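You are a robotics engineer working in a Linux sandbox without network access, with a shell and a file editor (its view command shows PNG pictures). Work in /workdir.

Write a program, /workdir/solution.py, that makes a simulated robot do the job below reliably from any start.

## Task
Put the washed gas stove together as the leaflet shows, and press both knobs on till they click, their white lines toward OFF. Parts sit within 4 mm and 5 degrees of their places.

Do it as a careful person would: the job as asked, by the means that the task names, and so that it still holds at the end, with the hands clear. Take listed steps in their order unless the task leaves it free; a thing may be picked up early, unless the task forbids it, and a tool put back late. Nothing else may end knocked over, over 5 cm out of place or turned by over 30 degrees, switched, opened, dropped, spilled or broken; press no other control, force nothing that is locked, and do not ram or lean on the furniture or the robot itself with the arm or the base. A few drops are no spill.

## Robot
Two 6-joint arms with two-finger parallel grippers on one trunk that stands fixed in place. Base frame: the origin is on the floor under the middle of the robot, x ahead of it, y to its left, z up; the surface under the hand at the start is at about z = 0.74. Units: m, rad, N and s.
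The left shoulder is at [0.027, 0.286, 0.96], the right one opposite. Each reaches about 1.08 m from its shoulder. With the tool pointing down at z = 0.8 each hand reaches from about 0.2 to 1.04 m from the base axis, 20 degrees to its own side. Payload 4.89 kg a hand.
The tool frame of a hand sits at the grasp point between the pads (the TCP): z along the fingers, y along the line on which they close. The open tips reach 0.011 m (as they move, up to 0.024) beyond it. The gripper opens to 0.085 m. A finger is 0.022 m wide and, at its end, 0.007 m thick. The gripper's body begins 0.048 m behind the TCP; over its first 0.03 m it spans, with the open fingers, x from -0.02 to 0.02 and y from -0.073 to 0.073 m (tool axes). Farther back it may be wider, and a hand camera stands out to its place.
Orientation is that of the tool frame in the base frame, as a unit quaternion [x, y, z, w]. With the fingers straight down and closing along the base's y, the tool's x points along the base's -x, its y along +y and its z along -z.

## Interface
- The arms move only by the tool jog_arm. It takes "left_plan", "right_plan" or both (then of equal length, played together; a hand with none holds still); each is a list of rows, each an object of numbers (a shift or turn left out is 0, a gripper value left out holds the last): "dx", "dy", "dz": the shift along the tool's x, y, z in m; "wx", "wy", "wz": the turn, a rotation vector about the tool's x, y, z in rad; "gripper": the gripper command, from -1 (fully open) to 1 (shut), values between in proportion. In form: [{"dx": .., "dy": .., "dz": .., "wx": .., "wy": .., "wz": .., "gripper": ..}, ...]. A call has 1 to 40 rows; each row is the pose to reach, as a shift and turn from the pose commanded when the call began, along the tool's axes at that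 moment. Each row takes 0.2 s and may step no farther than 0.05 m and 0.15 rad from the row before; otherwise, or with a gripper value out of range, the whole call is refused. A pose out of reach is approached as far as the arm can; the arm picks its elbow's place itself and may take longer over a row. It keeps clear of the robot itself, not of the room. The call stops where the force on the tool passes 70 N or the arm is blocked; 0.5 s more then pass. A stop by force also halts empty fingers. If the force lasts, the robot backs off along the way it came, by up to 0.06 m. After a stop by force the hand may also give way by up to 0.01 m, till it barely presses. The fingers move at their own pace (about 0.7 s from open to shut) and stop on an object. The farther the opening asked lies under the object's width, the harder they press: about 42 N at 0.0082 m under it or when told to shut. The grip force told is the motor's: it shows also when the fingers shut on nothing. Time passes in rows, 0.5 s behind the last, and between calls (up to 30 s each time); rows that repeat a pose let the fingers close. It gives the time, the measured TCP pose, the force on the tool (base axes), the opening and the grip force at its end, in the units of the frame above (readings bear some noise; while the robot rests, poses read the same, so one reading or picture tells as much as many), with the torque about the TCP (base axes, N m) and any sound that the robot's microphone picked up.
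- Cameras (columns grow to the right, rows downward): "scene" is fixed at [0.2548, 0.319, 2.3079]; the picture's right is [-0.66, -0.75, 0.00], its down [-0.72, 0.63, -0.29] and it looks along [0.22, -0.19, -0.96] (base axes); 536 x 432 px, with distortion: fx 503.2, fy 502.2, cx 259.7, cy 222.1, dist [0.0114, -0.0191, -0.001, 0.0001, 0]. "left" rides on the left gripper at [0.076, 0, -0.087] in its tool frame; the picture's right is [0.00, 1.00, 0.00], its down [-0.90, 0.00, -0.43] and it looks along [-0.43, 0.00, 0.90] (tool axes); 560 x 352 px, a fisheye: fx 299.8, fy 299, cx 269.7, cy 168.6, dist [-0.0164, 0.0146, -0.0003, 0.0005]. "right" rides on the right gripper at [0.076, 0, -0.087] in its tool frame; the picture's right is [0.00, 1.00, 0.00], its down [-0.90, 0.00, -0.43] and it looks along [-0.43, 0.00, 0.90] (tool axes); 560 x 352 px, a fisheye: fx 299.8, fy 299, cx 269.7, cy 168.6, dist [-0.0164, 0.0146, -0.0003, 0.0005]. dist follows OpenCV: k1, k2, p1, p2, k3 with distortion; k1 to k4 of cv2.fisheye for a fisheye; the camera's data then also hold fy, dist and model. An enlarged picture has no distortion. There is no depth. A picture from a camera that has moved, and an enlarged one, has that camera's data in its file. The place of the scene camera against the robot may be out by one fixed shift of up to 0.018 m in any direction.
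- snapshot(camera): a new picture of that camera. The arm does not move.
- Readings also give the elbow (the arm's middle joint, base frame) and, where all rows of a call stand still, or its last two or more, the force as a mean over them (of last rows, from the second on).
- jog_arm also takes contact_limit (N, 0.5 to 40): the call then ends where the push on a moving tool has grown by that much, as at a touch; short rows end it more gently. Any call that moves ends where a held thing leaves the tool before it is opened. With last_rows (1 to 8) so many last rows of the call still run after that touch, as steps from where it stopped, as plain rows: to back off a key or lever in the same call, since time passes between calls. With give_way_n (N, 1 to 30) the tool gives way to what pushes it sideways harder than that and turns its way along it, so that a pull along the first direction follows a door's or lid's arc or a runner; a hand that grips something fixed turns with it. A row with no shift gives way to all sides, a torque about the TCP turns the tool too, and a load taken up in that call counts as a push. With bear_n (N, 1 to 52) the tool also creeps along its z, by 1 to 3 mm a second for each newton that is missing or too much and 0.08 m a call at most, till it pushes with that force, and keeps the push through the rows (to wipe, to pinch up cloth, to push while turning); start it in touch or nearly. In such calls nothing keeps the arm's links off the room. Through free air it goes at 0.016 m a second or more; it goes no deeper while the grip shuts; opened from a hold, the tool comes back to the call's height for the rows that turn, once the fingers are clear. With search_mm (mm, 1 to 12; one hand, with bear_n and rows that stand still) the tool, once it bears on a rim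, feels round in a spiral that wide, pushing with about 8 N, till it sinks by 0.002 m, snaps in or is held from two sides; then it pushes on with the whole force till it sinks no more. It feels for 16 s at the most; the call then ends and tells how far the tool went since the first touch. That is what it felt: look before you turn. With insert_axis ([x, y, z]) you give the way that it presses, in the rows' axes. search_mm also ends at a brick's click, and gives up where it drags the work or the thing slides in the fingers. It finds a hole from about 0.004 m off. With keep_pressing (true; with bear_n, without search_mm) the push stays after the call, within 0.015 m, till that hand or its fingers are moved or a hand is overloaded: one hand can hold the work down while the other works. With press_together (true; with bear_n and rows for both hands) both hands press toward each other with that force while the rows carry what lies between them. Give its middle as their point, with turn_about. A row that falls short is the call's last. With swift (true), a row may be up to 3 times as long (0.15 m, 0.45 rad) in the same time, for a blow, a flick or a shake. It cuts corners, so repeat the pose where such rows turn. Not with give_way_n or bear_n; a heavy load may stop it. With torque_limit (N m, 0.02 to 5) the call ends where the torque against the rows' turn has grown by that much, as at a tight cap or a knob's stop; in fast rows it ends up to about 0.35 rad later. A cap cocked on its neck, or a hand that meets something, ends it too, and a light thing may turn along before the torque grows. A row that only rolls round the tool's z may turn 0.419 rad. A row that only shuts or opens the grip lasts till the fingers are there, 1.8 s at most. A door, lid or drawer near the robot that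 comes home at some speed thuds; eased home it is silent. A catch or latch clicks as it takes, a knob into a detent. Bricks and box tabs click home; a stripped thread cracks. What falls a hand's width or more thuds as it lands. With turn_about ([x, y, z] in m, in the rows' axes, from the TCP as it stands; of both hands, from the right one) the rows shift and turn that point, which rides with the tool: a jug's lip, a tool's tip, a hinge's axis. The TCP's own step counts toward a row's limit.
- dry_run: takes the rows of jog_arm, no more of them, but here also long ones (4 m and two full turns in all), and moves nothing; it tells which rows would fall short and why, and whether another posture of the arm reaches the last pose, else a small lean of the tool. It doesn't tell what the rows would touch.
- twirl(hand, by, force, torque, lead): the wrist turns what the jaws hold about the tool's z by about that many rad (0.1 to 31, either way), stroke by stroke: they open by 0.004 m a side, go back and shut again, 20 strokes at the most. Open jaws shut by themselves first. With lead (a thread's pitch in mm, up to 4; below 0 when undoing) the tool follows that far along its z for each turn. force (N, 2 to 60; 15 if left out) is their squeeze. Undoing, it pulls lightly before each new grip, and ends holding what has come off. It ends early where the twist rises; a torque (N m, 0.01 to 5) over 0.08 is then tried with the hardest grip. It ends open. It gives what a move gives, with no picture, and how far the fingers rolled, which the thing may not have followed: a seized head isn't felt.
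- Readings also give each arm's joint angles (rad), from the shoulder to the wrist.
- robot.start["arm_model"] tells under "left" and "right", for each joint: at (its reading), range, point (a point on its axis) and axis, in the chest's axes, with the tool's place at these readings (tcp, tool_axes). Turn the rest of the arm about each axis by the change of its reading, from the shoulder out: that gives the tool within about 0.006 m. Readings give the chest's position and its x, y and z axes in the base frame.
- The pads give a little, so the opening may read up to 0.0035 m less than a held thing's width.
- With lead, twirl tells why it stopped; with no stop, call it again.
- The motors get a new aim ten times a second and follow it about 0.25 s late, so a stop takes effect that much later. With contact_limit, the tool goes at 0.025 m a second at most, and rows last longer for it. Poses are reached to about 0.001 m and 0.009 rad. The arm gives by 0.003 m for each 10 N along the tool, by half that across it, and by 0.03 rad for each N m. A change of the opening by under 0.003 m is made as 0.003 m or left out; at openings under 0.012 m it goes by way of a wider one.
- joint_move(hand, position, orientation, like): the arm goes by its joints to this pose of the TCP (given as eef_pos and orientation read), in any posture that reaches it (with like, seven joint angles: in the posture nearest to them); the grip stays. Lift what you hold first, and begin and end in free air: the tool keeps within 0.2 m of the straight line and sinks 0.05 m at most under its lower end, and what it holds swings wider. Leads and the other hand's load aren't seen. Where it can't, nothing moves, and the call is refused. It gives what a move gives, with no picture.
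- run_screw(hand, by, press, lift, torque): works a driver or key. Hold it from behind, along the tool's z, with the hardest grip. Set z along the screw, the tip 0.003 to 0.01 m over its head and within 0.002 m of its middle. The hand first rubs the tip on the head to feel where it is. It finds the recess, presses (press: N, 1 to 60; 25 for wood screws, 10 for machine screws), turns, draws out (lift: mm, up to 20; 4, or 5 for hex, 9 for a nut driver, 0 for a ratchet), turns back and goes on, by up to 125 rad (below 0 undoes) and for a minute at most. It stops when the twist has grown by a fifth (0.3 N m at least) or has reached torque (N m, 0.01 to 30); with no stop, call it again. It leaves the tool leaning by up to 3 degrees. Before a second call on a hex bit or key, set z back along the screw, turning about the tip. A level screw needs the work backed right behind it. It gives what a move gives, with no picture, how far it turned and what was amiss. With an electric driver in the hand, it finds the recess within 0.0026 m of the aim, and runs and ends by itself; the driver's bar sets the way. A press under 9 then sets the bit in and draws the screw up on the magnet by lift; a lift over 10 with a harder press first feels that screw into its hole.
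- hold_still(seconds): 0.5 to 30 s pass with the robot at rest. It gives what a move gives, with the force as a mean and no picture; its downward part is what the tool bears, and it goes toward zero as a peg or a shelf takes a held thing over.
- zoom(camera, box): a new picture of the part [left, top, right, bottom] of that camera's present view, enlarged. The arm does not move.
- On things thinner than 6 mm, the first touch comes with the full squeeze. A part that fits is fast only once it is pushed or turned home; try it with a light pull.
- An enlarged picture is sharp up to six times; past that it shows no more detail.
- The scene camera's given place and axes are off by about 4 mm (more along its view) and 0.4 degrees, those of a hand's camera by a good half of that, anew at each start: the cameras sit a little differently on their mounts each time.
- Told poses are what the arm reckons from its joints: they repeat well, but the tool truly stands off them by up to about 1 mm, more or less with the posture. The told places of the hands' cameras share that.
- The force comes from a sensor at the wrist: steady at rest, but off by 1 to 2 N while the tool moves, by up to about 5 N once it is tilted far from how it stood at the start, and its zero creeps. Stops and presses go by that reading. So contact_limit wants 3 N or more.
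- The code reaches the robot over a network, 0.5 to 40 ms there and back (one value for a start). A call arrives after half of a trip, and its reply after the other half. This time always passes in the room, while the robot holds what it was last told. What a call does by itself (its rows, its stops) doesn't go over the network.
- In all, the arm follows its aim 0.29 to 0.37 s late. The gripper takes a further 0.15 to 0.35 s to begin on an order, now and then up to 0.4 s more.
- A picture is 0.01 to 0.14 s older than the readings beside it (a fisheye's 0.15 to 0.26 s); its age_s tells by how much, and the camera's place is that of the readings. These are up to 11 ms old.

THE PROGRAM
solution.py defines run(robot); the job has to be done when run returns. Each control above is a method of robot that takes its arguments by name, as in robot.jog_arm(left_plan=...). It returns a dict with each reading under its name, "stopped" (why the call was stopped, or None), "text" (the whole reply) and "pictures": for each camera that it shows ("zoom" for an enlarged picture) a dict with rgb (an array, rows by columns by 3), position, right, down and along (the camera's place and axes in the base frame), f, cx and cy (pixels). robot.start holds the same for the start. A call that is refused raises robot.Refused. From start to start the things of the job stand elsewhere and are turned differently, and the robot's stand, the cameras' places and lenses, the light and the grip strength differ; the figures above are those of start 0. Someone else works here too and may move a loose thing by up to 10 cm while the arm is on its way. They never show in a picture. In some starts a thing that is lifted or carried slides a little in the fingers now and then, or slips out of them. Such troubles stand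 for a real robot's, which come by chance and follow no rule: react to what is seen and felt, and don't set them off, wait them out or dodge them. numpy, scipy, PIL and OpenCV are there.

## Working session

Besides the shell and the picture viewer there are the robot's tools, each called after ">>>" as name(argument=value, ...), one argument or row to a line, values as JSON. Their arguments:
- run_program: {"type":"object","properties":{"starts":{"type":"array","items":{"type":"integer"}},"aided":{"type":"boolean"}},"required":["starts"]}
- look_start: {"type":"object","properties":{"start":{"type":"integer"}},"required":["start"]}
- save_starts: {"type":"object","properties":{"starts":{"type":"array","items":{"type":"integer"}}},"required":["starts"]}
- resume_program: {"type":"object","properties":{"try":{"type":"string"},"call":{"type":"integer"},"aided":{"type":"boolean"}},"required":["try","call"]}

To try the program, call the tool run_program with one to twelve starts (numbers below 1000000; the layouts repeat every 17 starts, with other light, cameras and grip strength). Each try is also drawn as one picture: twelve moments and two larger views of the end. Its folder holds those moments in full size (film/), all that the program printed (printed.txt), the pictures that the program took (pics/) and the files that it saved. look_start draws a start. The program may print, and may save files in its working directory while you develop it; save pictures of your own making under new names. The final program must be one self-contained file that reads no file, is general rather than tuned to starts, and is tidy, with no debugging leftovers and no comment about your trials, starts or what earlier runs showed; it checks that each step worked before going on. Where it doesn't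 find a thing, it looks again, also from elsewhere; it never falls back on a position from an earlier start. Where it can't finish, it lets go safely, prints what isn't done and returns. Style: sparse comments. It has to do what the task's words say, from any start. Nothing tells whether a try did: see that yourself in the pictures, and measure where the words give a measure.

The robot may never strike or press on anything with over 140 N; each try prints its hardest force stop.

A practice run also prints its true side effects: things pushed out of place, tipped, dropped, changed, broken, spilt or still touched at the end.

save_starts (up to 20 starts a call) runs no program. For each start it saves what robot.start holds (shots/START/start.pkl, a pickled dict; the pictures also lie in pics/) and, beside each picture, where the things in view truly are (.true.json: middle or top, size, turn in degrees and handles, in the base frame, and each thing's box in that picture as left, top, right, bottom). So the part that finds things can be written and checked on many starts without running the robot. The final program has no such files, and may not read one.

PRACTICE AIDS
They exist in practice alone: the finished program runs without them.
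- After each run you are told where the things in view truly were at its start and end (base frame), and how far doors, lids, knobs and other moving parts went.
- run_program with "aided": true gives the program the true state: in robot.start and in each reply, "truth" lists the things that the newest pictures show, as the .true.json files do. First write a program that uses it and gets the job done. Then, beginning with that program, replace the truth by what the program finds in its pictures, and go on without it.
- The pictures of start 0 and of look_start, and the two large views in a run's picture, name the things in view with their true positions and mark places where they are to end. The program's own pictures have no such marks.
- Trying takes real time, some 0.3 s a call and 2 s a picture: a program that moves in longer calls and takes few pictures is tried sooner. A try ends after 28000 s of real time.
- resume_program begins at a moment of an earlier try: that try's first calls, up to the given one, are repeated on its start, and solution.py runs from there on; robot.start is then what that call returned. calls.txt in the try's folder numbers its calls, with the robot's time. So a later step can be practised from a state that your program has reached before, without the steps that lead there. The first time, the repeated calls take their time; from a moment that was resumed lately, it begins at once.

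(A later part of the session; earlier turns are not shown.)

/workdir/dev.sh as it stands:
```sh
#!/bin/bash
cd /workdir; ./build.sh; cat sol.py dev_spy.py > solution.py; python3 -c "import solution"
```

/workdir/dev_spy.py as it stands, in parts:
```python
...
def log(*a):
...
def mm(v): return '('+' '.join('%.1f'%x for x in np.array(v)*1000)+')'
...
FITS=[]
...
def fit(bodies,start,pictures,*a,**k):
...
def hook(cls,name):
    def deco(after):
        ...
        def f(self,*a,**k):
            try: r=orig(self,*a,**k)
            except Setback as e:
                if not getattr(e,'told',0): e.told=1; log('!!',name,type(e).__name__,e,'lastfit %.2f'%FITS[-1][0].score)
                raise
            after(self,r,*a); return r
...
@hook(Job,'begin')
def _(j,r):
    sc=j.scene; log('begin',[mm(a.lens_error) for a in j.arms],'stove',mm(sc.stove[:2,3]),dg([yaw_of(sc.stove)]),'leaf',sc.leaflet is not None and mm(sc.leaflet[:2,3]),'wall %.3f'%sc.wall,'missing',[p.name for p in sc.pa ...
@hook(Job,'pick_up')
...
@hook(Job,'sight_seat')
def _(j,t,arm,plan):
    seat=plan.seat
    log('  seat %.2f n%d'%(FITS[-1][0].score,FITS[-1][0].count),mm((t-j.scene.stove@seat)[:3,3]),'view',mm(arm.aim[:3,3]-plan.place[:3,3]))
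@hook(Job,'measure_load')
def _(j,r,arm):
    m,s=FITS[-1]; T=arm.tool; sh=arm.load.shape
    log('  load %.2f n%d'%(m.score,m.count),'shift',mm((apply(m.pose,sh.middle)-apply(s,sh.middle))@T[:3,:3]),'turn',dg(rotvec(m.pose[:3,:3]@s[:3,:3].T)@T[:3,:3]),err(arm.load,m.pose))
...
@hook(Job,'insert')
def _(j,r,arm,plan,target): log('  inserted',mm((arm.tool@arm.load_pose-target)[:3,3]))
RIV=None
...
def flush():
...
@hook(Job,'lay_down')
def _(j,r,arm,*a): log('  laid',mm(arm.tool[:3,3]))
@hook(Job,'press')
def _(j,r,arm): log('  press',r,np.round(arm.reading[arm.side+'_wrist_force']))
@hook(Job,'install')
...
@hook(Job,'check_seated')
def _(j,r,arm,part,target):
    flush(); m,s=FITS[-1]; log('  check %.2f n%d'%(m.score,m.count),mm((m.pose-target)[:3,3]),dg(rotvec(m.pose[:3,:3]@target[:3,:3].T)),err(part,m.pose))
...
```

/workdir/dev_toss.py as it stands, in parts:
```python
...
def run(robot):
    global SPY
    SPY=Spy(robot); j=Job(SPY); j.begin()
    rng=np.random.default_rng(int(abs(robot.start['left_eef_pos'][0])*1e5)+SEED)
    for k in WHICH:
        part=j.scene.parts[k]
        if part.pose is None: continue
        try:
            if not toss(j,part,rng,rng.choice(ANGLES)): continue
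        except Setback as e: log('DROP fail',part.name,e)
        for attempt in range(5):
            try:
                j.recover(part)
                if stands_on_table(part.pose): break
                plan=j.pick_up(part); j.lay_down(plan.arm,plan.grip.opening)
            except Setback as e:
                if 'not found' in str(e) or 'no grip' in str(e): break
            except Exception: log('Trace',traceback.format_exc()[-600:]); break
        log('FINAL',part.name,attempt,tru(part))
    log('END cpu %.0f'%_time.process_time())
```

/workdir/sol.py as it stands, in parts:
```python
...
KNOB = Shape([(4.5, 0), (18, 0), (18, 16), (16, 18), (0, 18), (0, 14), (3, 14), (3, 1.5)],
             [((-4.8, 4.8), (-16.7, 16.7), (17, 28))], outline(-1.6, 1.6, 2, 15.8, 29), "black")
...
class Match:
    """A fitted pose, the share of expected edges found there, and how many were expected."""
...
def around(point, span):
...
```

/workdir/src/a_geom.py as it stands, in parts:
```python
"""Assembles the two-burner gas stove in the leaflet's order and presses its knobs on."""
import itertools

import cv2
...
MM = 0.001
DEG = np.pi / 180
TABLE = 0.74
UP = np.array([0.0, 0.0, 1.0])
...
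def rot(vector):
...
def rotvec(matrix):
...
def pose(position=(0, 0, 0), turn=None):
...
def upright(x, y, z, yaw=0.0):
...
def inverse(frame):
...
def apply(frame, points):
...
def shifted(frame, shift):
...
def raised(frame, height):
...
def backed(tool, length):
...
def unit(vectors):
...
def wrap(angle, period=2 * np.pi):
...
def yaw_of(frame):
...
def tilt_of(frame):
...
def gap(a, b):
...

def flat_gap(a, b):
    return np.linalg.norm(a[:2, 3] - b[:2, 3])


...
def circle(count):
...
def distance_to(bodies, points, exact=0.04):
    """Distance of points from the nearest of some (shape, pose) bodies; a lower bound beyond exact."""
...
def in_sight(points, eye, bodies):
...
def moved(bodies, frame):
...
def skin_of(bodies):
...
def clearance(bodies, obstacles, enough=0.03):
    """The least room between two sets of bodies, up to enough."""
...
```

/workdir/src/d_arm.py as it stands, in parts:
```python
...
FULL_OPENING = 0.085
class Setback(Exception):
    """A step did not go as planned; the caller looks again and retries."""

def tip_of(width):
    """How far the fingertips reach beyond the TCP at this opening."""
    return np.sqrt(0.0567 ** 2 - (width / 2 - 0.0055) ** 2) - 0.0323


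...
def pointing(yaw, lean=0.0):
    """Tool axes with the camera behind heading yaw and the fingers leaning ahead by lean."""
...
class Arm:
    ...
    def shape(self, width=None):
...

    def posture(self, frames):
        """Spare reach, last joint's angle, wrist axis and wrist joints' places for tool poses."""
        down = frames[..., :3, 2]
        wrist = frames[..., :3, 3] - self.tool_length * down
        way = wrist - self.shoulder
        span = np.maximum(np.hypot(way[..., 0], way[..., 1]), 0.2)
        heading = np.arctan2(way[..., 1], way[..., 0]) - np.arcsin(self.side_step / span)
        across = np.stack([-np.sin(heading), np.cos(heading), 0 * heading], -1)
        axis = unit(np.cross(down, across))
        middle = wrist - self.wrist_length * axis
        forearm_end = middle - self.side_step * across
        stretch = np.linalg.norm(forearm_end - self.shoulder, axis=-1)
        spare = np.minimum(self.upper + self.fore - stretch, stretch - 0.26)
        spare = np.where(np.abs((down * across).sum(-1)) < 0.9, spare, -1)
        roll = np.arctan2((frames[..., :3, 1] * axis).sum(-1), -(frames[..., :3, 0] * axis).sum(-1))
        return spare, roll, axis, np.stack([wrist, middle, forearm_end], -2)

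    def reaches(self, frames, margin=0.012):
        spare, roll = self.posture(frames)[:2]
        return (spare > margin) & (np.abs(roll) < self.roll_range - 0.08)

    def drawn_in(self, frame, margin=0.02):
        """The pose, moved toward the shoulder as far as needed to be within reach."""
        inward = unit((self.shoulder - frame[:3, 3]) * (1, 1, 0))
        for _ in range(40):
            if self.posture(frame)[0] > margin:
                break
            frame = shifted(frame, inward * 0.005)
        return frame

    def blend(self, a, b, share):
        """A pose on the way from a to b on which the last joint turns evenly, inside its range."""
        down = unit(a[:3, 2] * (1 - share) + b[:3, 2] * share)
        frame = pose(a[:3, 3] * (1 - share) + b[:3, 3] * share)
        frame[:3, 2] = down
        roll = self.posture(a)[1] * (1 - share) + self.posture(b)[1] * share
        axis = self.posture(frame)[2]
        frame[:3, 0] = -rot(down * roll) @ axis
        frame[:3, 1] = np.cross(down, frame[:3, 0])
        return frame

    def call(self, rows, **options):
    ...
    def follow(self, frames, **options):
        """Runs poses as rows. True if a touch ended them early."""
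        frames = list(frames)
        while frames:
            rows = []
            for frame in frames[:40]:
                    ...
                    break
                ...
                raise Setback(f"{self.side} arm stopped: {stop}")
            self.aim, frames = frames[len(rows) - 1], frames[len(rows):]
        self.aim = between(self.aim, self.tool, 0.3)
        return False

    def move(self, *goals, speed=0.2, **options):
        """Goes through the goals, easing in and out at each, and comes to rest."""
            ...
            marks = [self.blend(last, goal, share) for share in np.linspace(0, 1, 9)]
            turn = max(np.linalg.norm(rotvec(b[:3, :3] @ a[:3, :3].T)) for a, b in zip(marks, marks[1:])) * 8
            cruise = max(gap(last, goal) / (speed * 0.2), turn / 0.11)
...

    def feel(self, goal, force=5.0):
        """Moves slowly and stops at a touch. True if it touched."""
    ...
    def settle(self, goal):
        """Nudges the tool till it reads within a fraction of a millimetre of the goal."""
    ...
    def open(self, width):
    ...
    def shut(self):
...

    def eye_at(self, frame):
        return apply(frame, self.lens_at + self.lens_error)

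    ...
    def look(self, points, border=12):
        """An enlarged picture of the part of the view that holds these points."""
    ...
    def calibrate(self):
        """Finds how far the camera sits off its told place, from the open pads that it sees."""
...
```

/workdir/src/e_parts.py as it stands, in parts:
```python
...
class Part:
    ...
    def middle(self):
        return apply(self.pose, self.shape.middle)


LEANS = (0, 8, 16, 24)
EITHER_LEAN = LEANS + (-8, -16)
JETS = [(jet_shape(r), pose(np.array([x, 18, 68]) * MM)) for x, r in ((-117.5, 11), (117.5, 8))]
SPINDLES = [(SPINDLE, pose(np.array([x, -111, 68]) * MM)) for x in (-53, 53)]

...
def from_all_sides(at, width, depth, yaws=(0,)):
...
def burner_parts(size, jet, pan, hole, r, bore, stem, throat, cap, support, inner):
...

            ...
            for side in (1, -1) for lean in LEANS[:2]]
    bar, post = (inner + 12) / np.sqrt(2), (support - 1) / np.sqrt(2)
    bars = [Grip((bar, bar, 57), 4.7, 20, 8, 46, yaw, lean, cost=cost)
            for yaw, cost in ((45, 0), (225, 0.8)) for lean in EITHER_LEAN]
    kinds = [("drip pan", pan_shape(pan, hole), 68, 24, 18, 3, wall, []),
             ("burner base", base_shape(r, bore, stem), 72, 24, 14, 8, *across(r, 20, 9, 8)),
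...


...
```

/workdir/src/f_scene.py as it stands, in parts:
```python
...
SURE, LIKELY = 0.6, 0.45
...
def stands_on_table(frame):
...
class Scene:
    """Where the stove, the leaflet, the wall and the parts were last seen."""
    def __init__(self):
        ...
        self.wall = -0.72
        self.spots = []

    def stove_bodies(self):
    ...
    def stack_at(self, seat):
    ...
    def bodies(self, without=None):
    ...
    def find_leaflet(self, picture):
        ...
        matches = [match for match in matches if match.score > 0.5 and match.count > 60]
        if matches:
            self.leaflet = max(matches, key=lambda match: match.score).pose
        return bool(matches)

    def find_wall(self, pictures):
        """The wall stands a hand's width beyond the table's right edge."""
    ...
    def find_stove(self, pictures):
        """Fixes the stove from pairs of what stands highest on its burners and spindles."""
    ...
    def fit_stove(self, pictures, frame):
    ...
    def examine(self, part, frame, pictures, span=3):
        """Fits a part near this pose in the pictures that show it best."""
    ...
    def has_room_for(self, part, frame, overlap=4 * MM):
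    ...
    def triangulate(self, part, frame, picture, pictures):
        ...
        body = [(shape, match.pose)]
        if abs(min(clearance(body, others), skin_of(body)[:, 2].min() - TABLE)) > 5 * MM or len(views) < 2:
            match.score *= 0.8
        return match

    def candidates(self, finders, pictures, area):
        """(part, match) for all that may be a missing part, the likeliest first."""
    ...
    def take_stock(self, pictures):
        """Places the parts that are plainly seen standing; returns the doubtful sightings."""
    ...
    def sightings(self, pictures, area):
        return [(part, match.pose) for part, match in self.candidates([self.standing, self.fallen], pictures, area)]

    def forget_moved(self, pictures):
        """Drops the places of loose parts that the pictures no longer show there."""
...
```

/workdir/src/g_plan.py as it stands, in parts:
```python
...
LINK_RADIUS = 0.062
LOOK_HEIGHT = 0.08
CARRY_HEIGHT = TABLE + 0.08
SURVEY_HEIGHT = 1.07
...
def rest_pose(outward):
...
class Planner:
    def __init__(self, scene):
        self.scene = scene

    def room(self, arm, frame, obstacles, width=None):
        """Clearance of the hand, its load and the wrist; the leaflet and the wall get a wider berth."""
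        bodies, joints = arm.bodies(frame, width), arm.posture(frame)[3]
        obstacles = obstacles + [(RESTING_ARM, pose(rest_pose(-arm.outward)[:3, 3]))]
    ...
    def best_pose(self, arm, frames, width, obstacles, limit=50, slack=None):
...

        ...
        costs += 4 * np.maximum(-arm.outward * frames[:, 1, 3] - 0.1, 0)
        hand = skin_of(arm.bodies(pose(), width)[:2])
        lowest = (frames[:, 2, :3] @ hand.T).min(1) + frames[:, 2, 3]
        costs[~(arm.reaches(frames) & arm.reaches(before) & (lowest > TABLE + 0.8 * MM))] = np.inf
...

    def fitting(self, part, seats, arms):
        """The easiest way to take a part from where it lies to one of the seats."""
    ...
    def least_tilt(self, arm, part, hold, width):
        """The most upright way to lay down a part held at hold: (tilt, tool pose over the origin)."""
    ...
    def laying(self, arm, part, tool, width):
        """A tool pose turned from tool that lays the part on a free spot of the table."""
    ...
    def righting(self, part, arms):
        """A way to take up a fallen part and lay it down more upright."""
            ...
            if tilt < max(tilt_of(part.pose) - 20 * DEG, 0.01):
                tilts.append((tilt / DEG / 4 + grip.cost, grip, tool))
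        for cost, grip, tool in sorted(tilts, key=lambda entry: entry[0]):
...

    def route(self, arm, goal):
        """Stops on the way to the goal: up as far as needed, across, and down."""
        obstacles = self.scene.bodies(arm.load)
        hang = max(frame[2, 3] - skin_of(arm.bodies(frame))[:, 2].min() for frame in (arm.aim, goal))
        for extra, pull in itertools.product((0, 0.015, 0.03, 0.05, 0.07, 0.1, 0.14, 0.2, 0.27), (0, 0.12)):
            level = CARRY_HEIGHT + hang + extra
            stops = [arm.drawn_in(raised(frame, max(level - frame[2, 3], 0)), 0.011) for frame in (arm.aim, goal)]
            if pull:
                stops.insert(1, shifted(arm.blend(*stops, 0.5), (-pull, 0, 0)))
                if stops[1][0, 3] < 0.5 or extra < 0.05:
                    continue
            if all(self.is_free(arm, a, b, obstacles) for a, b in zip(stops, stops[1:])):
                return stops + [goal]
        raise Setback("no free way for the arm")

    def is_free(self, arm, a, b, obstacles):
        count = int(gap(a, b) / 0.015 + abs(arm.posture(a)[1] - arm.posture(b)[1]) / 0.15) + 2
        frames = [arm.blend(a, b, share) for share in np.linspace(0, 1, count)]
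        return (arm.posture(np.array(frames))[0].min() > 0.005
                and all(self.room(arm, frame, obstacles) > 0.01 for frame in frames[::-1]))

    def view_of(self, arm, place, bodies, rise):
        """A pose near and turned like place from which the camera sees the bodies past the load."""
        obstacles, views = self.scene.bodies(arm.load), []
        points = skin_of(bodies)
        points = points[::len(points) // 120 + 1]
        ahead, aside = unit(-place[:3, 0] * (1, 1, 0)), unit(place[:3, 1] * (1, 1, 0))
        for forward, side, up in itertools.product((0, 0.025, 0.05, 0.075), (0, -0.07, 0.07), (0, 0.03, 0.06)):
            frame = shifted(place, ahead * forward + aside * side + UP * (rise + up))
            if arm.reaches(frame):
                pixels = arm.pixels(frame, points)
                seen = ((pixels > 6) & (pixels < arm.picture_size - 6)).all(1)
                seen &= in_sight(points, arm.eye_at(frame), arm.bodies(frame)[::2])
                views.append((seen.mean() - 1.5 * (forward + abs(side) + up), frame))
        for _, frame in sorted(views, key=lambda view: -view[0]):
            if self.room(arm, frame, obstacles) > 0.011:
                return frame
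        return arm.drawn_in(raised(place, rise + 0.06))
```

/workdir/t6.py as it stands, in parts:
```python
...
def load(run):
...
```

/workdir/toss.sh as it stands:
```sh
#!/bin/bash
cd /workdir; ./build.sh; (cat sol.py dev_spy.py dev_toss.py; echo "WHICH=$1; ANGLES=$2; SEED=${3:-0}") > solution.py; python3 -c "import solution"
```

View /workdir/v/a.png

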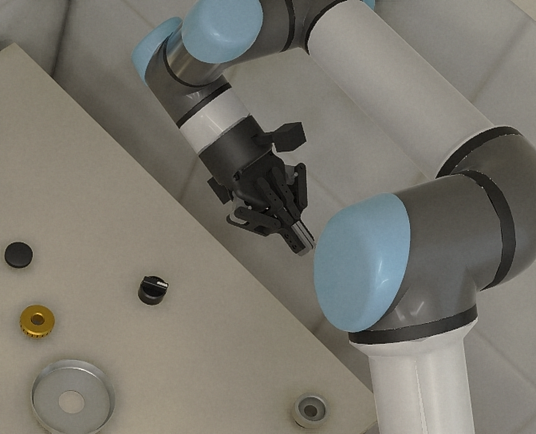

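```bash
cd /workdir && python3 - <<'E'
def sub(f,a,b):
    s=open(f).read(); assert s.count(a)==1,(f,a,s.count(a)); open(f,'w').write(s.replace(a,b))
def between(f,a,b,new):
    s=open(f).read(); i=s.index(a); j=s.index(b,i) if b else len(s); open(f,'w').write(s[:i]+new+s[j:])

# ---- arm
f='src/d_arm.py'
between(f,'    def posture(','    def blend(','''    def posture(self, frames):
        """Spare reach, last joint's angle, wrist axis and wrist joints' places for tool poses."""
        down = frames[..., :3, 2]
        wrist = frames[..., :3, 3] - self.tool_length * down
        way = wrist - self.shoulder
        span = np.maximum(np.hypot(way[..., 0], way[..., 1]), 0.2)
        heading = np.arctan2(way[..., 1], way[..., 0]) - np.arcsin(self.side_step / span)
        across = np.stack([-np.sin(heading), np.cos(heading), 0 * heading], -1)
        axis = unit(np.cross(down, across))
        middle = wrist - self.wrist_length * axis
        forearm_end = middle - self.side_step * across
        stretch = np.linalg.norm(forearm_end - self.shoulder, axis=-1)
        awkward = (np.abs((down * across).sum(-1)) > 0.85) | (stretch < 0.27 + 0.08 * np.maximum(axis[..., 2], 0))
        spare = np.where(awkward, -1, self.upper + self.fore - stretch)
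        roll = np.arctan2((frames[..., :3, 1] * axis).sum(-1), -(frames[..., :3, 0] * axis).sum(-1))
        return spare, roll, axis, np.stack([wrist, middle, forearm_end], -2)

    def reaches(self, frames, margin=0.012):
        spare, roll = self.posture(frames)[:2]
        return (spare > margin) & (np.abs(roll) < self.roll_range - 0.08)

    def drawn_in(self, frame, margin=0.02):
        """The pose, moved toward the shoulder as far as needed to be within reach."""
        inward = unit((self.shoulder - frame[:3, 3]) * (1, 1, 0))
        for _ in range(40):
            if not -1 < self.posture(frame)[0] <= margin:
                break
            frame = shifted(frame, inward * 0.005)
        return frame

''')
sub(f,'''    def blend(self, a, b, share):
        """A pose on the way from a to b on which the last joint turns evenly, inside its range."""
        down = unit(a[:3, 2] * (1 - share) + b[:3, 2] * share)
        frame = pose(a[:3, 3] * (1 - share) + b[:3, 3] * share)
        frame[:3, 2] = down
        roll = self.posture(a)[1] * (1 - share) + self.posture(b)[1] * share
        axis = self.posture(frame)[2]
        frame[:3, 0] = -rot(down * roll) @ axis
        frame[:3, 1] = np.cross(down, frame[:3, 0])
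        return frame
''','''    def rolled(self, position, down, roll):
        """The tool pose with the fingers along down and the last joint at roll."""
        frame = pose(position)
        frame[:3, 2] = down
        frame[:3, 0] = -rot(down * roll) @ self.posture(frame)[2]
        frame[:3, 1] = np.cross(down, frame[:3, 0])
        return frame

    def blend(self, a, b, share):
        """A pose on the way from a to b on which the last joint turns evenly, inside its range."""
        mix = a * (1 - share) + b * share
        return self.rolled(mix[:3, 3], unit(mix[:3, 2]), self.posture(a)[1] * (1 - share) + self.posture(b)[1] * share)
''')
sub(f,'''            self.aim, frames = frames[len(rows) - 1], frames[len(rows):]
        self.aim = between''','''            self.aim, frames = frames[len(rows) - 1], frames[len(rows):]
        if gap(self.aim, self.tool) > 0.01 or angle_between(self.aim, self.tool) > 0.06:
            self.aim = self.tool
            raise Setback(f"the {self.side} arm fell short")
        self.aim = between''')
sub(f,"max(np.linalg.norm(rotvec(b[:3, :3] @ a[:3, :3].T)) for a, b in zip(marks, marks[1:])) * 8","max(map(angle_between, marks, marks[1:])) * 8")
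sub('src/a_geom.py','''def flat_gap(a, b):''','''def angle_between(a, b):
    return np.arccos(np.clip((np.sum(a[:3, :3] * b[:3, :3]) - 1) / 2, -1, 1))


def flat_gap(a, b):''')

# ---- planner
f='src/g_plan.py'
between(f,'    def route(','    def view_of(','''    def route(self, arm, goal):
        """Stops on the way to the goal: up as far as needed, across, and down."""
        obstacles, start = self.scene.bodies(arm.load), arm.aim
        hang = max(frame[2, 3] - skin_of(arm.bodies(frame))[:, 2].min() for frame in (start, goal))
        at_start, at_goal = (min(self.room(arm, frame, obstacles) - 2 * MM, BERTH) for frame in (start, goal))
        detours = None, (-0.12, 0, 0), (0, 0, 0), (0, -0.12 * arm.outward, 0), (0.12, 0, 0.05)
        least, best = 6 * MM, None
        for extra, detour in itertools.product((0, 0.015, 0.03, 0.05, 0.07, 0.1, 0.14, 0.2, 0.27), detours):
            level = CARRY_HEIGHT + hang + extra
            stops = [arm.drawn_in(raised(frame, max(level - frame[2, 3], 0)), 0.011) for frame in (start, goal)]
            if detour is not None:
                if extra < 0.05:
                    continue
                half = arm.blend(*stops, 0.5)
                stops.insert(1, arm.drawn_in(arm.rolled(half[:3, 3] + detour, -UP, arm.posture(half)[1])))
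            legs = [(a, b, BERTH) for a, b in zip(stops, stops[1:])]
            lack = self.lack_of_room(arm, legs + [(start, stops[0], at_start), (goal, stops[-1], at_goal)], obstacles, least)
            if lack < least:
                least, best = lack, stops + [goal]
            if lack <= 0:
                break
        if best is None:
            raise Setback(f"no free way for the {arm.side} arm")
        return best

    def lack_of_room(self, arm, legs, obstacles, limit):
        """How much room is missing on some (from, to, room needed) legs; stops counting at limit."""
        lack = 0.0
        for a, b, need in legs:
            count = int(gap(a, b) / 0.015 + abs(arm.posture(a)[1] - arm.posture(b)[1]) / 0.15
                        + np.linalg.norm(a[:3, 2] - b[:3, 2]) / 0.08) + 2
            frames = [arm.blend(a, b, share) for share in np.linspace(1, 0, count)]
            if arm.posture(np.array(frames))[0][:-1].min() < 4 * MM:
                return limit
            for frame in frames:
                lack = max(lack, need - self.room(arm, frame, obstacles))
                if lack >= limit:
                    return limit
        return lack

    def retreat(self, arm, length):
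        """Where to draw the hand back to: along the fingers and upward, as room allows."""
        obstacles, back = self.scene.bodies(arm.load), -arm.aim[:3, 2]
        ways = [arm.drawn_in(shifted(arm.aim, unit(way) * length), 0.011) for way in (UP + back, UP + back / 3, UP)]
        return max(ways, key=lambda frame: min(self.room(arm, frame, obstacles), 5 * MM) if arm.reaches(frame, 0) else -1)

    def viewpoint(self, arms, points, distance, hiders=(), unlike=None):
        """(arm, pose) from which a camera sees the points steeply, and from another side than unlike."""
        point, obstacles, options = points.mean(0), self.scene.bodies(), []
        for arm, lean, slant, side, more in itertools.product(arms, (0, -20, 15, 30), (0.15, 0.5),
                                                              (0, -0.3, 0.3, -0.6, 0.6), (0, 0.05, 0.1, 0.16)):
            turn = pointing(np.arctan2(*(point - arm.shoulder)[1::-1]), lean * DEG)
            sight = turn @ unit(np.array([-slant, side, 1]))
            cost = abs(lean) / 60 + 2 * (1 + sight[2]) + 6 * more + 4 * max(-arm.outward * point[1], 0)
            if unlike is not None:
                cost += 8 * max(0.4 - np.linalg.norm(sight - unit(point - unlike)), 0)
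            options.append((cost, arm, pose(point - sight * (distance + more) - turn @ arm.lens_at, turn)))
        least, best = 6, None
        for cost, arm, frame in sorted(options, key=lambda option: option[0]):
            if cost < least and arm.reaches(frame, 0.02):
                cost += 5 * (1 - self.share_seen(arm, frame, points, hiders))
                if cost < least and self.room(arm, frame, obstacles) > 0.015:
                    least, best = cost, (arm, frame)
        if best is None:
            raise Setback("no place to look from")
        return best

    @staticmethod
    def share_seen(arm, frame, points, hiders=()):
        pixels = arm.pixels(frame, points)
        seen = ((pixels > 6) & (pixels < arm.picture_size - 6)).all(1)
        return np.mean(seen & in_sight(points, arm.eye_at(frame), arm.bodies(frame)[::2] + list(hiders)))

''')
between(f,'    def view_of(',None,'''    def views_past_load(self, arm, place, bodies, rise):
        """Poses near and turned like place from which the camera sees the bodies, the best first."""
        obstacles, views = self.scene.bodies(arm.load), []
        points = skin_of(bodies)
        points = points[::len(points) // 120 + 1]
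        ahead, aside = unit(-place[:3, 0] * (1, 1, 0)), unit(place[:3, 1] * (1, 1, 0))
        for forward, side, up in itertools.product((0, 0.025, 0.05, 0.075), (0, -0.07, 0.07), (0, 0.03, 0.06, 0.09)):
            frame = shifted(place, ahead * forward + aside * side + UP * (rise + up))
            if arm.reaches(frame):
                views.append((self.share_seen(arm, frame, points) - 1.5 * (forward + abs(side) + up), frame))
        for _, frame in sorted(views, key=lambda view: -view[0]):
            if self.room(arm, frame, obstacles) > BERTH + MM:
                yield frame
        yield arm.drawn_in(raised(place, rise + 0.06))
''')
sub(f,"LOOK_HEIGHT = 0.08\n","BERTH = 0.01\nLOOK_HEIGHT = 0.08\n")
sub(f,'''        self.scene = scene

''','''        self.scene = scene
        self.random = np.random.default_rng(0)
        self.variety = 0.0  # Raised after setbacks, so that the same plan is not tried over and over.

''')
sub(f,"        hand = skin_of(arm.bodies(pose(), width)[:2])\n","        costs += self.variety * self.random.random(len(costs))\n        hand = skin_of(arm.bodies(pose(), width)[:2])\n")
sub(f,"tilts.append((tilt / DEG / 4 + grip.cost, grip, tool))","tilts.append((tilt / DEG / 4 + grip.cost + self.variety * self.random.random(), grip, tool))")

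# ---- scene
f='src/f_scene.py'
sub(f,'''        if abs(min(clearance(body, others), skin_of(body)[:, 2].min() - TABLE)) > 5 * MM or len(views) < 2:
            match.score *= 0.8
''','''        afloat = min(clearance(body, others), skin_of(body)[:, 2].min() - TABLE)
        match.score *= np.exp(-(afloat / 0.014) ** 2) * (0.8 if len(views) < 2 else 1)
''')
sub(f,'''        if matches:
            self.leaflet = max(''','''        if matches:
            self.leaflet = max(''')
sub(f,'''    def forget_moved(''','''    def map_table(self):
        """Notes where parts may be laid down and where to look for lost ones."""
        places = np.array([part.pose[:3, 3] for part in self.parts if part.pose is not None] + [self.stove[:3, 3]])
        for side in (places[:-1][places[:-1, 1] > 0], places[:-1][places[:-1, 1] < 0]):
            self.spots += [(np.linalg.norm((a + b) / 2 - side.mean(0)), (a + b) / 2)
                           for a, b in itertools.combinations_with_replacement(side, 2)]
        front, back = places[:, 0].min() - 0.02, places[:, 0].max() + 0.08
        right, left = self.wall + 0.22, max(places[:, 1].max() + 0.05, self.wall + 1.4)
        self.tiles = [np.array([x, y, TABLE]) for x in np.linspace(front, back, 3) for y in np.linspace(right, left, 6)]
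        if self.leaflet is None:
            self.leaflet = upright(back + 0.04, (right + left) / 2, TABLE, -90 * DEG)

    def forget_moved(''')
sub(f,"        self.spots = []\n","        self.spots, self.tiles = [], []\n")
sub(f,'''        return [(part, match.pose) for part, match in self.candidates([self.standing, self.fallen], pictures, area)]
''','''        found = self.candidates([self.standing, self.fallen], pictures, area)
        return [(part, match.pose) for part, match in found if match.pose[1, 3] > self.wall + 0.08]
''')
# ---- parts
f='src/e_parts.py'
sub(f,'''    bar, post =''','''    flank = from_all_sides((0, (pan + hole) / 2 - 2, 3), pan - hole - 3, 5)
    bar, post =''')
sub(f,"68, 24, 18, 3, wall, []),","68, 24, 18, 3, wall, flank),")
E
cat > src/h_job.py <<'E'


# ---------------------------------------------------------------- job

TRIES_PER_PART = 12


class Job:
    def __init__(self, robot):
        self.left, self.right = self.arms = Arm(robot, "left"), Arm(robot, "right")
        self.scene = Scene()
        self.planner = Planner(self.scene)
        self.active = self.left
        self.stove_in_doubt = False

    # moving

    def go(self, arm, goal):
        if arm is not self.active:
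            self.park()
            self.active = arm
        arm.move(*self.planner.route(arm, goal), speed=0.15 if arm.load else 0.22)

    def park(self):
        self.go(self.active, rest_pose(self.active.outward))

    def withdraw(self, length=LOOK_HEIGHT):
        self.active.move(self.planner.retreat(self.active, length), speed=0.1)

    # looking

    def look_at(self, bodies, border=0.012):
        points = skin_of(bodies)[::3]
        return self.active.look(np.vstack([points + shift * border for shift in circle(4)]), 2)

    def look_twice(self, points, distance, border, hiders=()):
        """Two pictures of the points from different sides."""
        pictures = []
        for _ in range(2):
            arms = [self.active] if pictures else self.arms
            arm, frame = self.planner.viewpoint(arms, points, distance, hiders, pictures[0].eye if pictures else None)
            self.go(arm, frame)
            if self.planner.room(arm, frame, self.scene.bodies(), FULL_OPENING) > BERTH:
                arm.open(FULL_OPENING)
            pictures.append(arm.look(np.vstack([points + shift * border for shift in circle(4)]), 2))
        return pictures

    def close_pictures(self, part, frame):
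        points = apply(frame, part.shape.skin[::len(part.shape.skin) // 80 + 1])
        points = points[distance_to(self.scene.bodies(part), points) > 0] + UP * 2 * MM
        if len(points) < 10:
            raise Setback(f"the {part.name} cannot lie there")
        return self.look_twice(points, 0.14 + 1.3 * part.shape.reach, 0.025, self.scene.bodies(part))

    def survey(self, offset):
        pictures = []
        for arm, y, xs in ((self.right, -0.42, (0.56, 0.72, 0.88)), (self.left, 0.42, (0.56, 0.72, 0.88)),
                           (self.left, 0, (0.76, 0.56))):
            for x in xs:
                frame = arm.drawn_in(pose((x + offset, y - offset * np.sign(y), SURVEY_HEIGHT), pointing(0)))
                if self.planner.room(arm, frame, self.scene.bodies()) < BERTH:
                    continue
                self.go(arm, frame)
                arm.open(FULL_OPENING)
                below = np.r_[frame[:2, 3], TABLE]
                pictures += [arm.look([below + (dx, side * dy, 0) for dx in (-0.12, 0.2) for dy in (-0.06, 0.33)], 4)
                             for side in (1, -1)]
        return pictures

    def locate_stove(self):
        pictures = []
        for offset in (0, -0.06):
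            pictures += self.survey(offset)
            if self.scene.stove is not None and self.scene.fit_stove(pictures, self.scene.stove):
                return pictures
            if self.scene.find_stove(pictures):
                return pictures
        raise Setback("the stove was not found")

    def begin(self):
        for arm in self.arms:
            arm.open(FULL_OPENING)
            arm.move(raised(arm.aim, max(SURVEY_HEIGHT - arm.aim[2, 3], 0)), rest_pose(arm.outward))
        for arm in self.arms:
            for ahead in (0.06, 0.16, 0.26):
                self.go(arm, shifted(rest_pose(arm.outward), (ahead, 0, 0)))
                if arm.calibrate():
                    break
        pictures = self.locate_stove()
        for y in (0, -0.1, 0.15):
            self.go(self.left, pose((0.58, y, SURVEY_HEIGHT), pointing(0, 45 * DEG)))
            corners = [(x, y + side, z) for x, z in ((0.83, TABLE), (1.1, 1.05)) for side in (-0.36, 0.36)]
            if self.scene.find_leaflet(self.left.look(corners)):
                break
        doubtful = self.scene.take_stock(pictures)
        self.scene.find_wall(pictures)
        self.adopt(doubtful)
        self.scene.find_wall(pictures)
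        self.scene.map_table()

    def adopt(self, sightings):
        """Looks at each sighting from close by and takes the part and attitude that fit it best."""
        scene = self.scene
        while True:
            sightings = [(part, frame) for part, frame in sightings
                         if part.pose is None and scene.has_room_for(part, frame, 8 * MM)]
            if not sightings:
                return
            first, place = sightings[0]
            middles = np.array([apply(frame, part.shape.middle) for part, frame in sightings])
            here = np.linalg.norm(middles - middles[0], axis=1) < 0.7 * first.shape.reach
            rivals, sightings = list(itertools.compress(sightings, here)), list(itertools.compress(sightings, ~here))
            try:
                pictures = self.close_pictures(first, place)
            except Setback:
                continue
            matches = [(part, scene.triangulate(part, frame, pictures[0], pictures)) for part, frame in rivals[:12]]
            part, match = max(matches, key=lambda entry: entry[1].score)
            if match.score > LIKELY and scene.has_room_for(part, match.pose):
                part.pose = match.pose

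    def search(self, part):
        """Looks for a part round its last place, then farther and farther from there."""
        scene = self.scene
        places = [] if part.pose is None else [np.r_[part.middle[:2], TABLE]]
        places += sorted(scene.tiles, key=lambda tile: np.linalg.norm(tile - (places + scene.tiles)[0]))
        part.pose = None
        for place in places:
            try:
                pictures = self.look_twice(place + UP * 0.03 + circle(8) * 0.05, 0.33, 0.06 + part.shape.reach)
            except Setback:
                continue
            scene.forget_moved(pictures)
            self.adopt(scene.sightings(pictures, around(place, 0.16)))
            if part.pose is not None:
                return
        raise Lost(f"the {part.name} was not found")

    # handling

    def free_seats(self, part):
        return [seat for seat in part.seats if not any(seat is other.seat for other in self.scene.parts)]

    def plan_for(self, part, arms):
        plan = self.planner.fitting(part, self.free_seats(part), arms) if tilt_of(part.pose) < 40 * DEG else None
        plan = plan or self.planner.righting(part, arms)
        if not plan:
            raise Setback(f"no grip on the {part.name}")
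        return plan

    def pick_up(self, part):
        plan = self.plan_for(part, self.arms)
        arm = plan.arm
        if stands_on_table(part.pose):
            self.go(arm, arm.drawn_in(backed(plan.pick, LOOK_HEIGHT)))
            arm.open(plan.grip.opening)
            match = self.scene.examine(part, part.pose, [self.look_at([part.body])], 4)
            if match.score < LIKELY:
                raise Setback(f"the {part.name} is not where it was")
            part.pose = match.pose
            plan = self.plan_for(part, [arm])
        before = backed(plan.pick, 0.045)
        self.go(arm, before)
        arm.open(plan.grip.opening)
        arm.settle(before)
        if arm.feel(plan.pick):
            raise Setback(f"touched something on the way to the {part.name}")
        arm.shut()
        if arm.width < 1.2 * MM or abs(arm.width - plan.grip.width) > 4.5 * MM:
            arm.open(plan.grip.opening)
            raise Setback(f"missed the {part.name}")
        arm.load, arm.load_pose = part, inverse(arm.tool) @ part.pose
        return plan

    def measure_load(self):
        arm = self.active
        part, tool = arm.load, arm.tool
        picture = self.look_at([(part.shape, tool @ arm.load_pose)], 0.008)
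        best = Match(None)
        for spread in ((2, 1.5, 2, 2, 3, 2), (6, 2, 6, 4, 10, 4), (10, 2, 10, 6, 25, 8)):
            match = fit([(part.shape, pose())], tool @ arm.load_pose, [picture], spread, axes=tool[:3, :3],
                        rounds=3, tries=3000)
            best = match if match.score > best.score + 0.03 else best
            if best.score > SURE:
                break
        if best.score < 0.4:
            raise Setback(f"the {part.name} is not seen in the fingers")
        arm.load_pose = inverse(tool) @ best.pose

    def sight_seat(self, plan):
        """The seat's pose as the camera of the loaded hand sees it."""
        arm, stove = plan.arm, self.scene.stove
        part, stack = arm.load, self.scene.stack_at(plan.seat)
        mates = [stack[0]] if len(stack) < 3 else [stack[-1], stack[-2]] if part.round else [stack[1], stack[-2]]
        views = self.planner.views_past_load(arm, plan.place, moved(mates[:1], stove), part.depth + 0.02)
        for view, span in zip(views, (3, 5, 8)):
            self.go(arm, view)
            picture = self.look_at(moved(mates[:1], stove))
            for mate in mates:
                others = moved([body for body in stack if body is not mate], stove) + arm.bodies(arm.tool)[2:]
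                match = fit([mate], stove, [picture], (span, span, 0, 0, 0, 0), others)
                if match.score > LIKELY and match.count > 30:
                    return match.pose @ plan.seat
        self.stove_in_doubt = True
        raise Setback(f"the seat of the {part.name} is not seen")

    def levelled(self, target):
        """The tool pose that puts the load on the target with the least turning."""
        arm = self.active
        held = arm.aim @ arm.load_pose
        if arm.load.round:
            turn = unit(np.cross(held[:3, 2], UP)) * tilt_of(held)
            target = pose(target[:3, 3], rot(turn) @ held[:3, :3])
        else:
            target = min(target @ arm.load.spins, key=lambda frame: angle_between(frame, held))
        return target @ inverse(arm.load_pose)

    def insert(self, plan, target):
        arm, part = plan.arm, plan.arm.load
        obstacles, clear = self.scene.bodies(part), part.depth + 0.007
        self.go(arm, raised(shifted(plan.place, (target - self.scene.stove @ plan.seat)[:3, 3]), clear))
        for shift in np.vstack([np.zeros((2, 3)), circle(4) * 2 * MM]):
            self.measure_load()
            goal = shifted(self.levelled(target), shift)
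            stops = [z for z in np.arange(-1.5 * MM, part.slack, 0.5 * MM)
                     if clearance(arm.bodies(raised(goal, z), plan.grip.opening)[:2], obstacles) > 0.3 * MM]
            if not stops or not arm.reaches(np.array([goal, raised(goal, clear)]), 0.005).all():
                raise Setback(f"the {part.name} sits badly in the fingers")
            arm.settle(raised(goal, clear))
            if not arm.feel(raised(goal, stops[0]), 4.0) or arm.tool[2, 3] - goal[2, 3] < part.slack:
                return
            arm.move(raised(goal, clear), speed=0.05)
        raise Setback(f"the {part.name} does not go in")

    def press(self):
        """Bears down harder and harder till the knob clicks."""
        arm = self.active
        down = [float(v) for v in -arm.aim[2, :3]]
        for force in (14, 26, 38, 52):
            if not arm.heard_click():
                arm.call([{}] * 8, bear_n=force, insert_axis=down)
                arm.aim = arm.tool
        return arm.heard_click()

    def check_seated(self, part, target):
        match = fit([(part.shape, pose())], target, [self.look_at([(part.shape, target)])],
                    (2, 2, 2, 2, 2, 0 if part.round else 3), self.scene.bodies(part))
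        if match.score < LIKELY or not part.sits_on(match.pose, target):
            pictures = self.close_pictures(part, target)
            match = self.scene.triangulate(part, target, pictures[0], pictures)
        if match.score < LIKELY or not part.sits_on(match.pose, target):
            raise Setback(f"the {part.name} does not sit right")
        part.pose = match.pose

    def let_go(self, opening):
        arm = self.active
        arm.load.pose = arm.tool @ arm.load_pose
        arm.open(opening)
        self.withdraw()

    def lay_down(self, opening):
        arm, part = self.active, self.active.load
        _, tool = self.planner.least_tilt(arm, part, inverse(arm.load_pose), opening)
        place = None if tool is None else self.planner.laying(arm, part, tool, opening)
        if place is None:
            raise Setback(f"no place for the {part.name}")
        self.go(arm, raised(place, 0.03))
        arm.feel(raised(place, -1 * MM), 4.0)
        self.let_go(opening)

    def install(self, part):
        plan = self.pick_up(part)
        if plan.seat is None:
            self.lay_down(plan.grip.opening)
            self.search(part)
            return
        target = self.sight_seat(plan)
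        plan.arm.sounds = ""
        self.insert(plan, target)
        clicked = part.shape is not KNOB or self.press()
        self.let_go(plan.grip.opening)
        if not clicked:
            raise Setback(f"the {part.name} did not click")
        self.check_seated(part, target)
        part.seat = plan.seat

    def free_hand(self):
        self.withdraw(0.045)
        if self.active.load:
            self.lay_down(self.active.width + 0.014)

    def recover(self, part):
        self.free_hand()
        if self.stove_in_doubt:
            self.stove_in_doubt = False
            self.locate_stove()
        self.search(part)

    def fit_part(self, part):
        setback = None if part.pose is not None else Setback(f"the {part.name} was not found")
        for attempt in range(TRIES_PER_PART):
            self.planner.variety = 0.6 * max(attempt - 1, 0)
            try:
                if setback:
                    self.recover(part)
                setback = None
                self.install(part)
            except Setback as trouble:
                setback = trouble
            if part.seat is not None:
                return
        raise Lost(setback or f"the {part.name} could not be stood up")

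    def review(self):
        """Looks at the outermost parts once more and marks those that were knocked out of place."""
        for part in self.scene.parts[6:]:
            pictures = self.close_pictures(part, part.pose)
            match = self.scene.triangulate(part, part.pose, pictures[0], pictures)
            if match.score < 0.35 or not part.sits_on(match.pose, part.pose):
                part.seat = None
                self.search(part)

    def assemble(self):
        for _ in range(3):
            for part in self.scene.parts:
                if part.seat is None:
                    self.fit_part(part)
            self.review()
            if all(part.seat is not None for part in self.scene.parts):
                return

    def clear_away(self):
        """Sets down what is still held and takes the hand out of the way."""
        arm = self.active
        with contextlib.suppress(Setback):
            if arm.load:
                self.free_hand()
        with contextlib.suppress(Setback):
            if arm.load:
                arm.feel(raised(arm.aim, TABLE - skin_of(arm.bodies(arm.aim))[:, 2].min()), 4.0)
                self.let_go(arm.width + 0.014)
        with contextlib.suppress(Setback):
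            self.park()


def run(robot):
    job = Job(robot)
    try:
        job.begin()
        job.assemble()
    except (Setback, Lost) as trouble:
        print(f"Stopped: {trouble}.")
    job.clear_away()
    left_over = [part.name for part in job.scene.parts if part.seat is None]
    print(f"Not fitted: {', '.join(left_over)}." if left_over else "The stove is put together.")
E
python3 - <<'E'
def sub(f,a,b):
    s=open(f).read(); assert s.count(a)==1,(f,a,s.count(a)); open(f,'w').write(s.replace(a,b))
import os; os.chdir('/workdir')
sub('src/a_geom.py','import itertools\n','import contextlib\nimport itertools\n')
sub('src/d_arm.py','''def tip_of(width):''','''class Lost(Exception):
    """Retrying will not help."""


def tip_of(width):''')
sub('src/d_arm.py','''    def eye_at(''','''    def heard_click(self):
        return "snap" in self.sounds or "click" in self.sounds

    def eye_at(''')
sub('src/e_parts.py','''        return apply(self.pose, self.shape.middle)
''','''        return apply(self.pose, self.shape.middle)

    def sits_on(self, frame, target):
        off = inverse(target) @ frame
        return (np.hypot(*off[:2, 3]) < 2.8 * MM and abs(off[2, 3]) < 2.2 * MM and tilt_of(off) < 2.5 * DEG
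                and (self.round or abs(wrap(yaw_of(off), 2 * np.pi / len(self.spins))) < 3.5 * DEG))
''')
f='dev_spy.py'
sub(f,"def _(j,t,arm,plan):\n    seat=plan.seat","def _(j,t,plan):\n    seat=plan.seat; arm=plan.arm")
sub(f,"def _(j,r,arm):\n    m,s=FITS","def _(j,r):\n    arm=j.active; m,s=FITS")
sub(f,"def _(j,r,arm,plan,target): log('  inserted',mm((arm.tool@arm.load_pose-target)[:3,3]))","def _(j,r,plan,target): log('  inserted',mm((plan.arm.tool@plan.arm.load_pose-target)[:3,3]))")
sub(f,"def _(j,r,arm,*a): log('  laid',mm(arm.tool[:3,3]))","def _(j,r,*a): log('  laid',mm(j.active.tool[:3,3]),'lean %.0f'%(180-tilt_of(j.active.tool)/DEG))")
sub(f,"def _(j,r,arm): log('  press',r,np.round(arm.reading[arm.side+'_wrist_force']))","def _(j,r): log('  press',r,np.round(j.active.reading[j.active.side+'_wrist_force']))\n@hook(Job,'review')\ndef _(j,r): flush()\n@hook(Job,'go')\ndef _(*a): pass\n@hook(Job,'look_twice')\ndef _(*a): pass")
sub(f,"def _(j,r,arm,part,target):","def _(j,r,part,target):")
sub(f,"'lastfit %.2f'%FITS[-1][0].score","'lastfit %.2f'%FITS[-1][0].score if FITS else ''")
f='dev_toss.py'
sub(f,"j.lay_down(plan.arm,plan.grip.opening)","j.lay_down(plan.grip.opening)")
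sub(f,"                if 'not found' in str(e) or 'no grip' in str(e): break\n","                j.planner.variety+=0.6\n                if 'no grip' in str(e): break\n            except Lost: log('!! LOST'); break\n")
sub(f,"        if part.pose is None: continue\n","        j.planner.variety=0\n        if part.pose is None: continue\n")
E
./dev.sh; python3 t8.py 0 17
```

```text
0 l0.3/0.0 r0.3/0.0 l0.4/0.0 r0.5/0.0 l0.5/0.0 r0.5/0.0 l1.7/0.8 r0.5/0.0 l0.7/0.0 r0.8/0.0 r2.0/0.0 l1.1/0.0 0.4
1 l0.7/0.0 r0.3/0.0 l2.3/1.6 r0.4/0.0 l2.1/1.6 r0.6/0.0 l2.3/1.6 r0.5/0.0 l2.4/1.6 r1.4/0.0 r1.3/0.0 l1.3/0.0 0.5
2 l0.3/0.0 r0.3/0.0 l0.5/0.0 r2.0/0.8 l0.5/0.0 r0.4/0.0 l0.5/0.0 r0.5/0.0 l0.8/0.0 r0.7/0.0 r1.8/0.0 l1.3/0.0 0.4
3 l0.4/0.0 r0.4/0.0 l0.4/0.0 r0.5/0.0 l0.6/0.0 r0.3/0.0 l0.6/0.0 r0.5/0.0 l0.8/0.0 r0.9/0.0 r0.6/0.0 l1.8/0.0 0.4
4 l0.3/0.0 r0.3/0.0 l0.4/0.0 r0.5/0.0 l0.5/0.0 r0.5/0.0 l0.4/0.0 r0.6/0.0 l0.8/0.0 r0.8/0.0 r1.0/0.0 l1.0/0.0 0.3
5 l0.4/0.0 r1.1/0.0 l0.7/0.0 r3.5/2.4 l0.6/0.0 r3.2/2.4 l0.5/0.0 r2.9/2.4 l0.8/0.0 r3.3/2.4 r1.6/0.0 l2.6/0.8 0.6
6 l0.3/0.0 r0.3/0.0 l0.5/0.0 r0.4/0.0 l0.6/0.0 r0.4/0.0 l0.5/0.0 r0.6/0.0 l0.7/0.0 r0.8/0.0 r0.9/0.0 l1.6/0.0 0.3
7 l0.4/0.0 r0.9/0.0 l0.5/0.0 r2.6/1.6 l0.6/0.0 l2.2/0.8 l0.5/0.0 r2.5/1.6 l1.0/0.0 r2.5/1.6 r1.8/0.0 l1.2/0.0 0.4
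8 l0.3/0.0 r0.3/0.0 l0.4/0.0 r0.4/0.0 l0.4/0.0 r0.4/0.0 l0.5/0.0 r0.4/0.0 l0.7/0.0 r0.7/0.0 r1.0/0.0 l1.3/0.0 0.4
9 l0.4/0.0 r0.3/0.0 l0.5/0.0 r0.5/0.0 l1.0/0.0 r0.5/0.0 l0.4/0.0 r0.7/0.0 l0.7/0.0 r0.8/0.0 r1.4/0.0 l1.2/0.0 0.4
10 l0.4/0.0 r0.3/0.0 l0.5/0.0 r0.4/0.0 l1.5/0.8 r0.4/0.0 l1.0/0.0 r0.5/0.0 l0.9/0.0 r0.9/0.0 r1.1/0.0 l1.1/0.0 0.4
11 l0.3/0.0 r0.4/0.0 l0.6/0.0 r0.5/0.0 l0.5/0.0 r0.6/0.0 l1.0/0.0 r1.2/0.8 l0.8/0.0 r0.6/0.0 r0.6/0.0 l0.8/0.0 0.4
12 l0.3/0.0 r0.3/0.0 l0.5/0.0 r0.5/0.0 l0.4/0.0 r0.5/0.0 l0.4/0.0 r0.6/0.0 l0.7/0.0 r0.7/0.0 r1.0/0.0 l3.1/0.8 0.3
13 l0.4/0.0 r0.4/0.0 l0.6/0.0 r0.5/0.0 l0.5/0.0 r0.3/0.0 l0.5/0.0 r0.4/0.0 l0.8/0.0 r0.7/0.0 r1.7/0.0 l1.1/0.0 0.4
14 l0.3/0.0 r0.4/0.0 l0.4/0.0 r0.3/0.0 l1.8/0.8 r0.5/0.0 l0.5/0.0 r0.6/0.0 l0.9/0.0 r0.7/0.0 r1.5/0.0 l1.0/0.0 0.4
15 l0.3/0.0 r0.5/0.0 l0.6/0.0 r0.4/0.0 l0.5/0.0 r0.3/0.0 l0.6/0.0 r0.4/0.0 l1.6/0.0 r1.3/0.0 r0.9/0.0 l0.8/0.0 0.3
16 l0.4/0.0 r0.8/0.0 l0.6/0.0 r2.3/1.6 l1.9/0.8 r3.3/2.4 l0.3/0.0 r2.4/1.6 l1.2/0.0 r2.6/0.8 r3.0/2.3 l1.0/0.0 0.6
```

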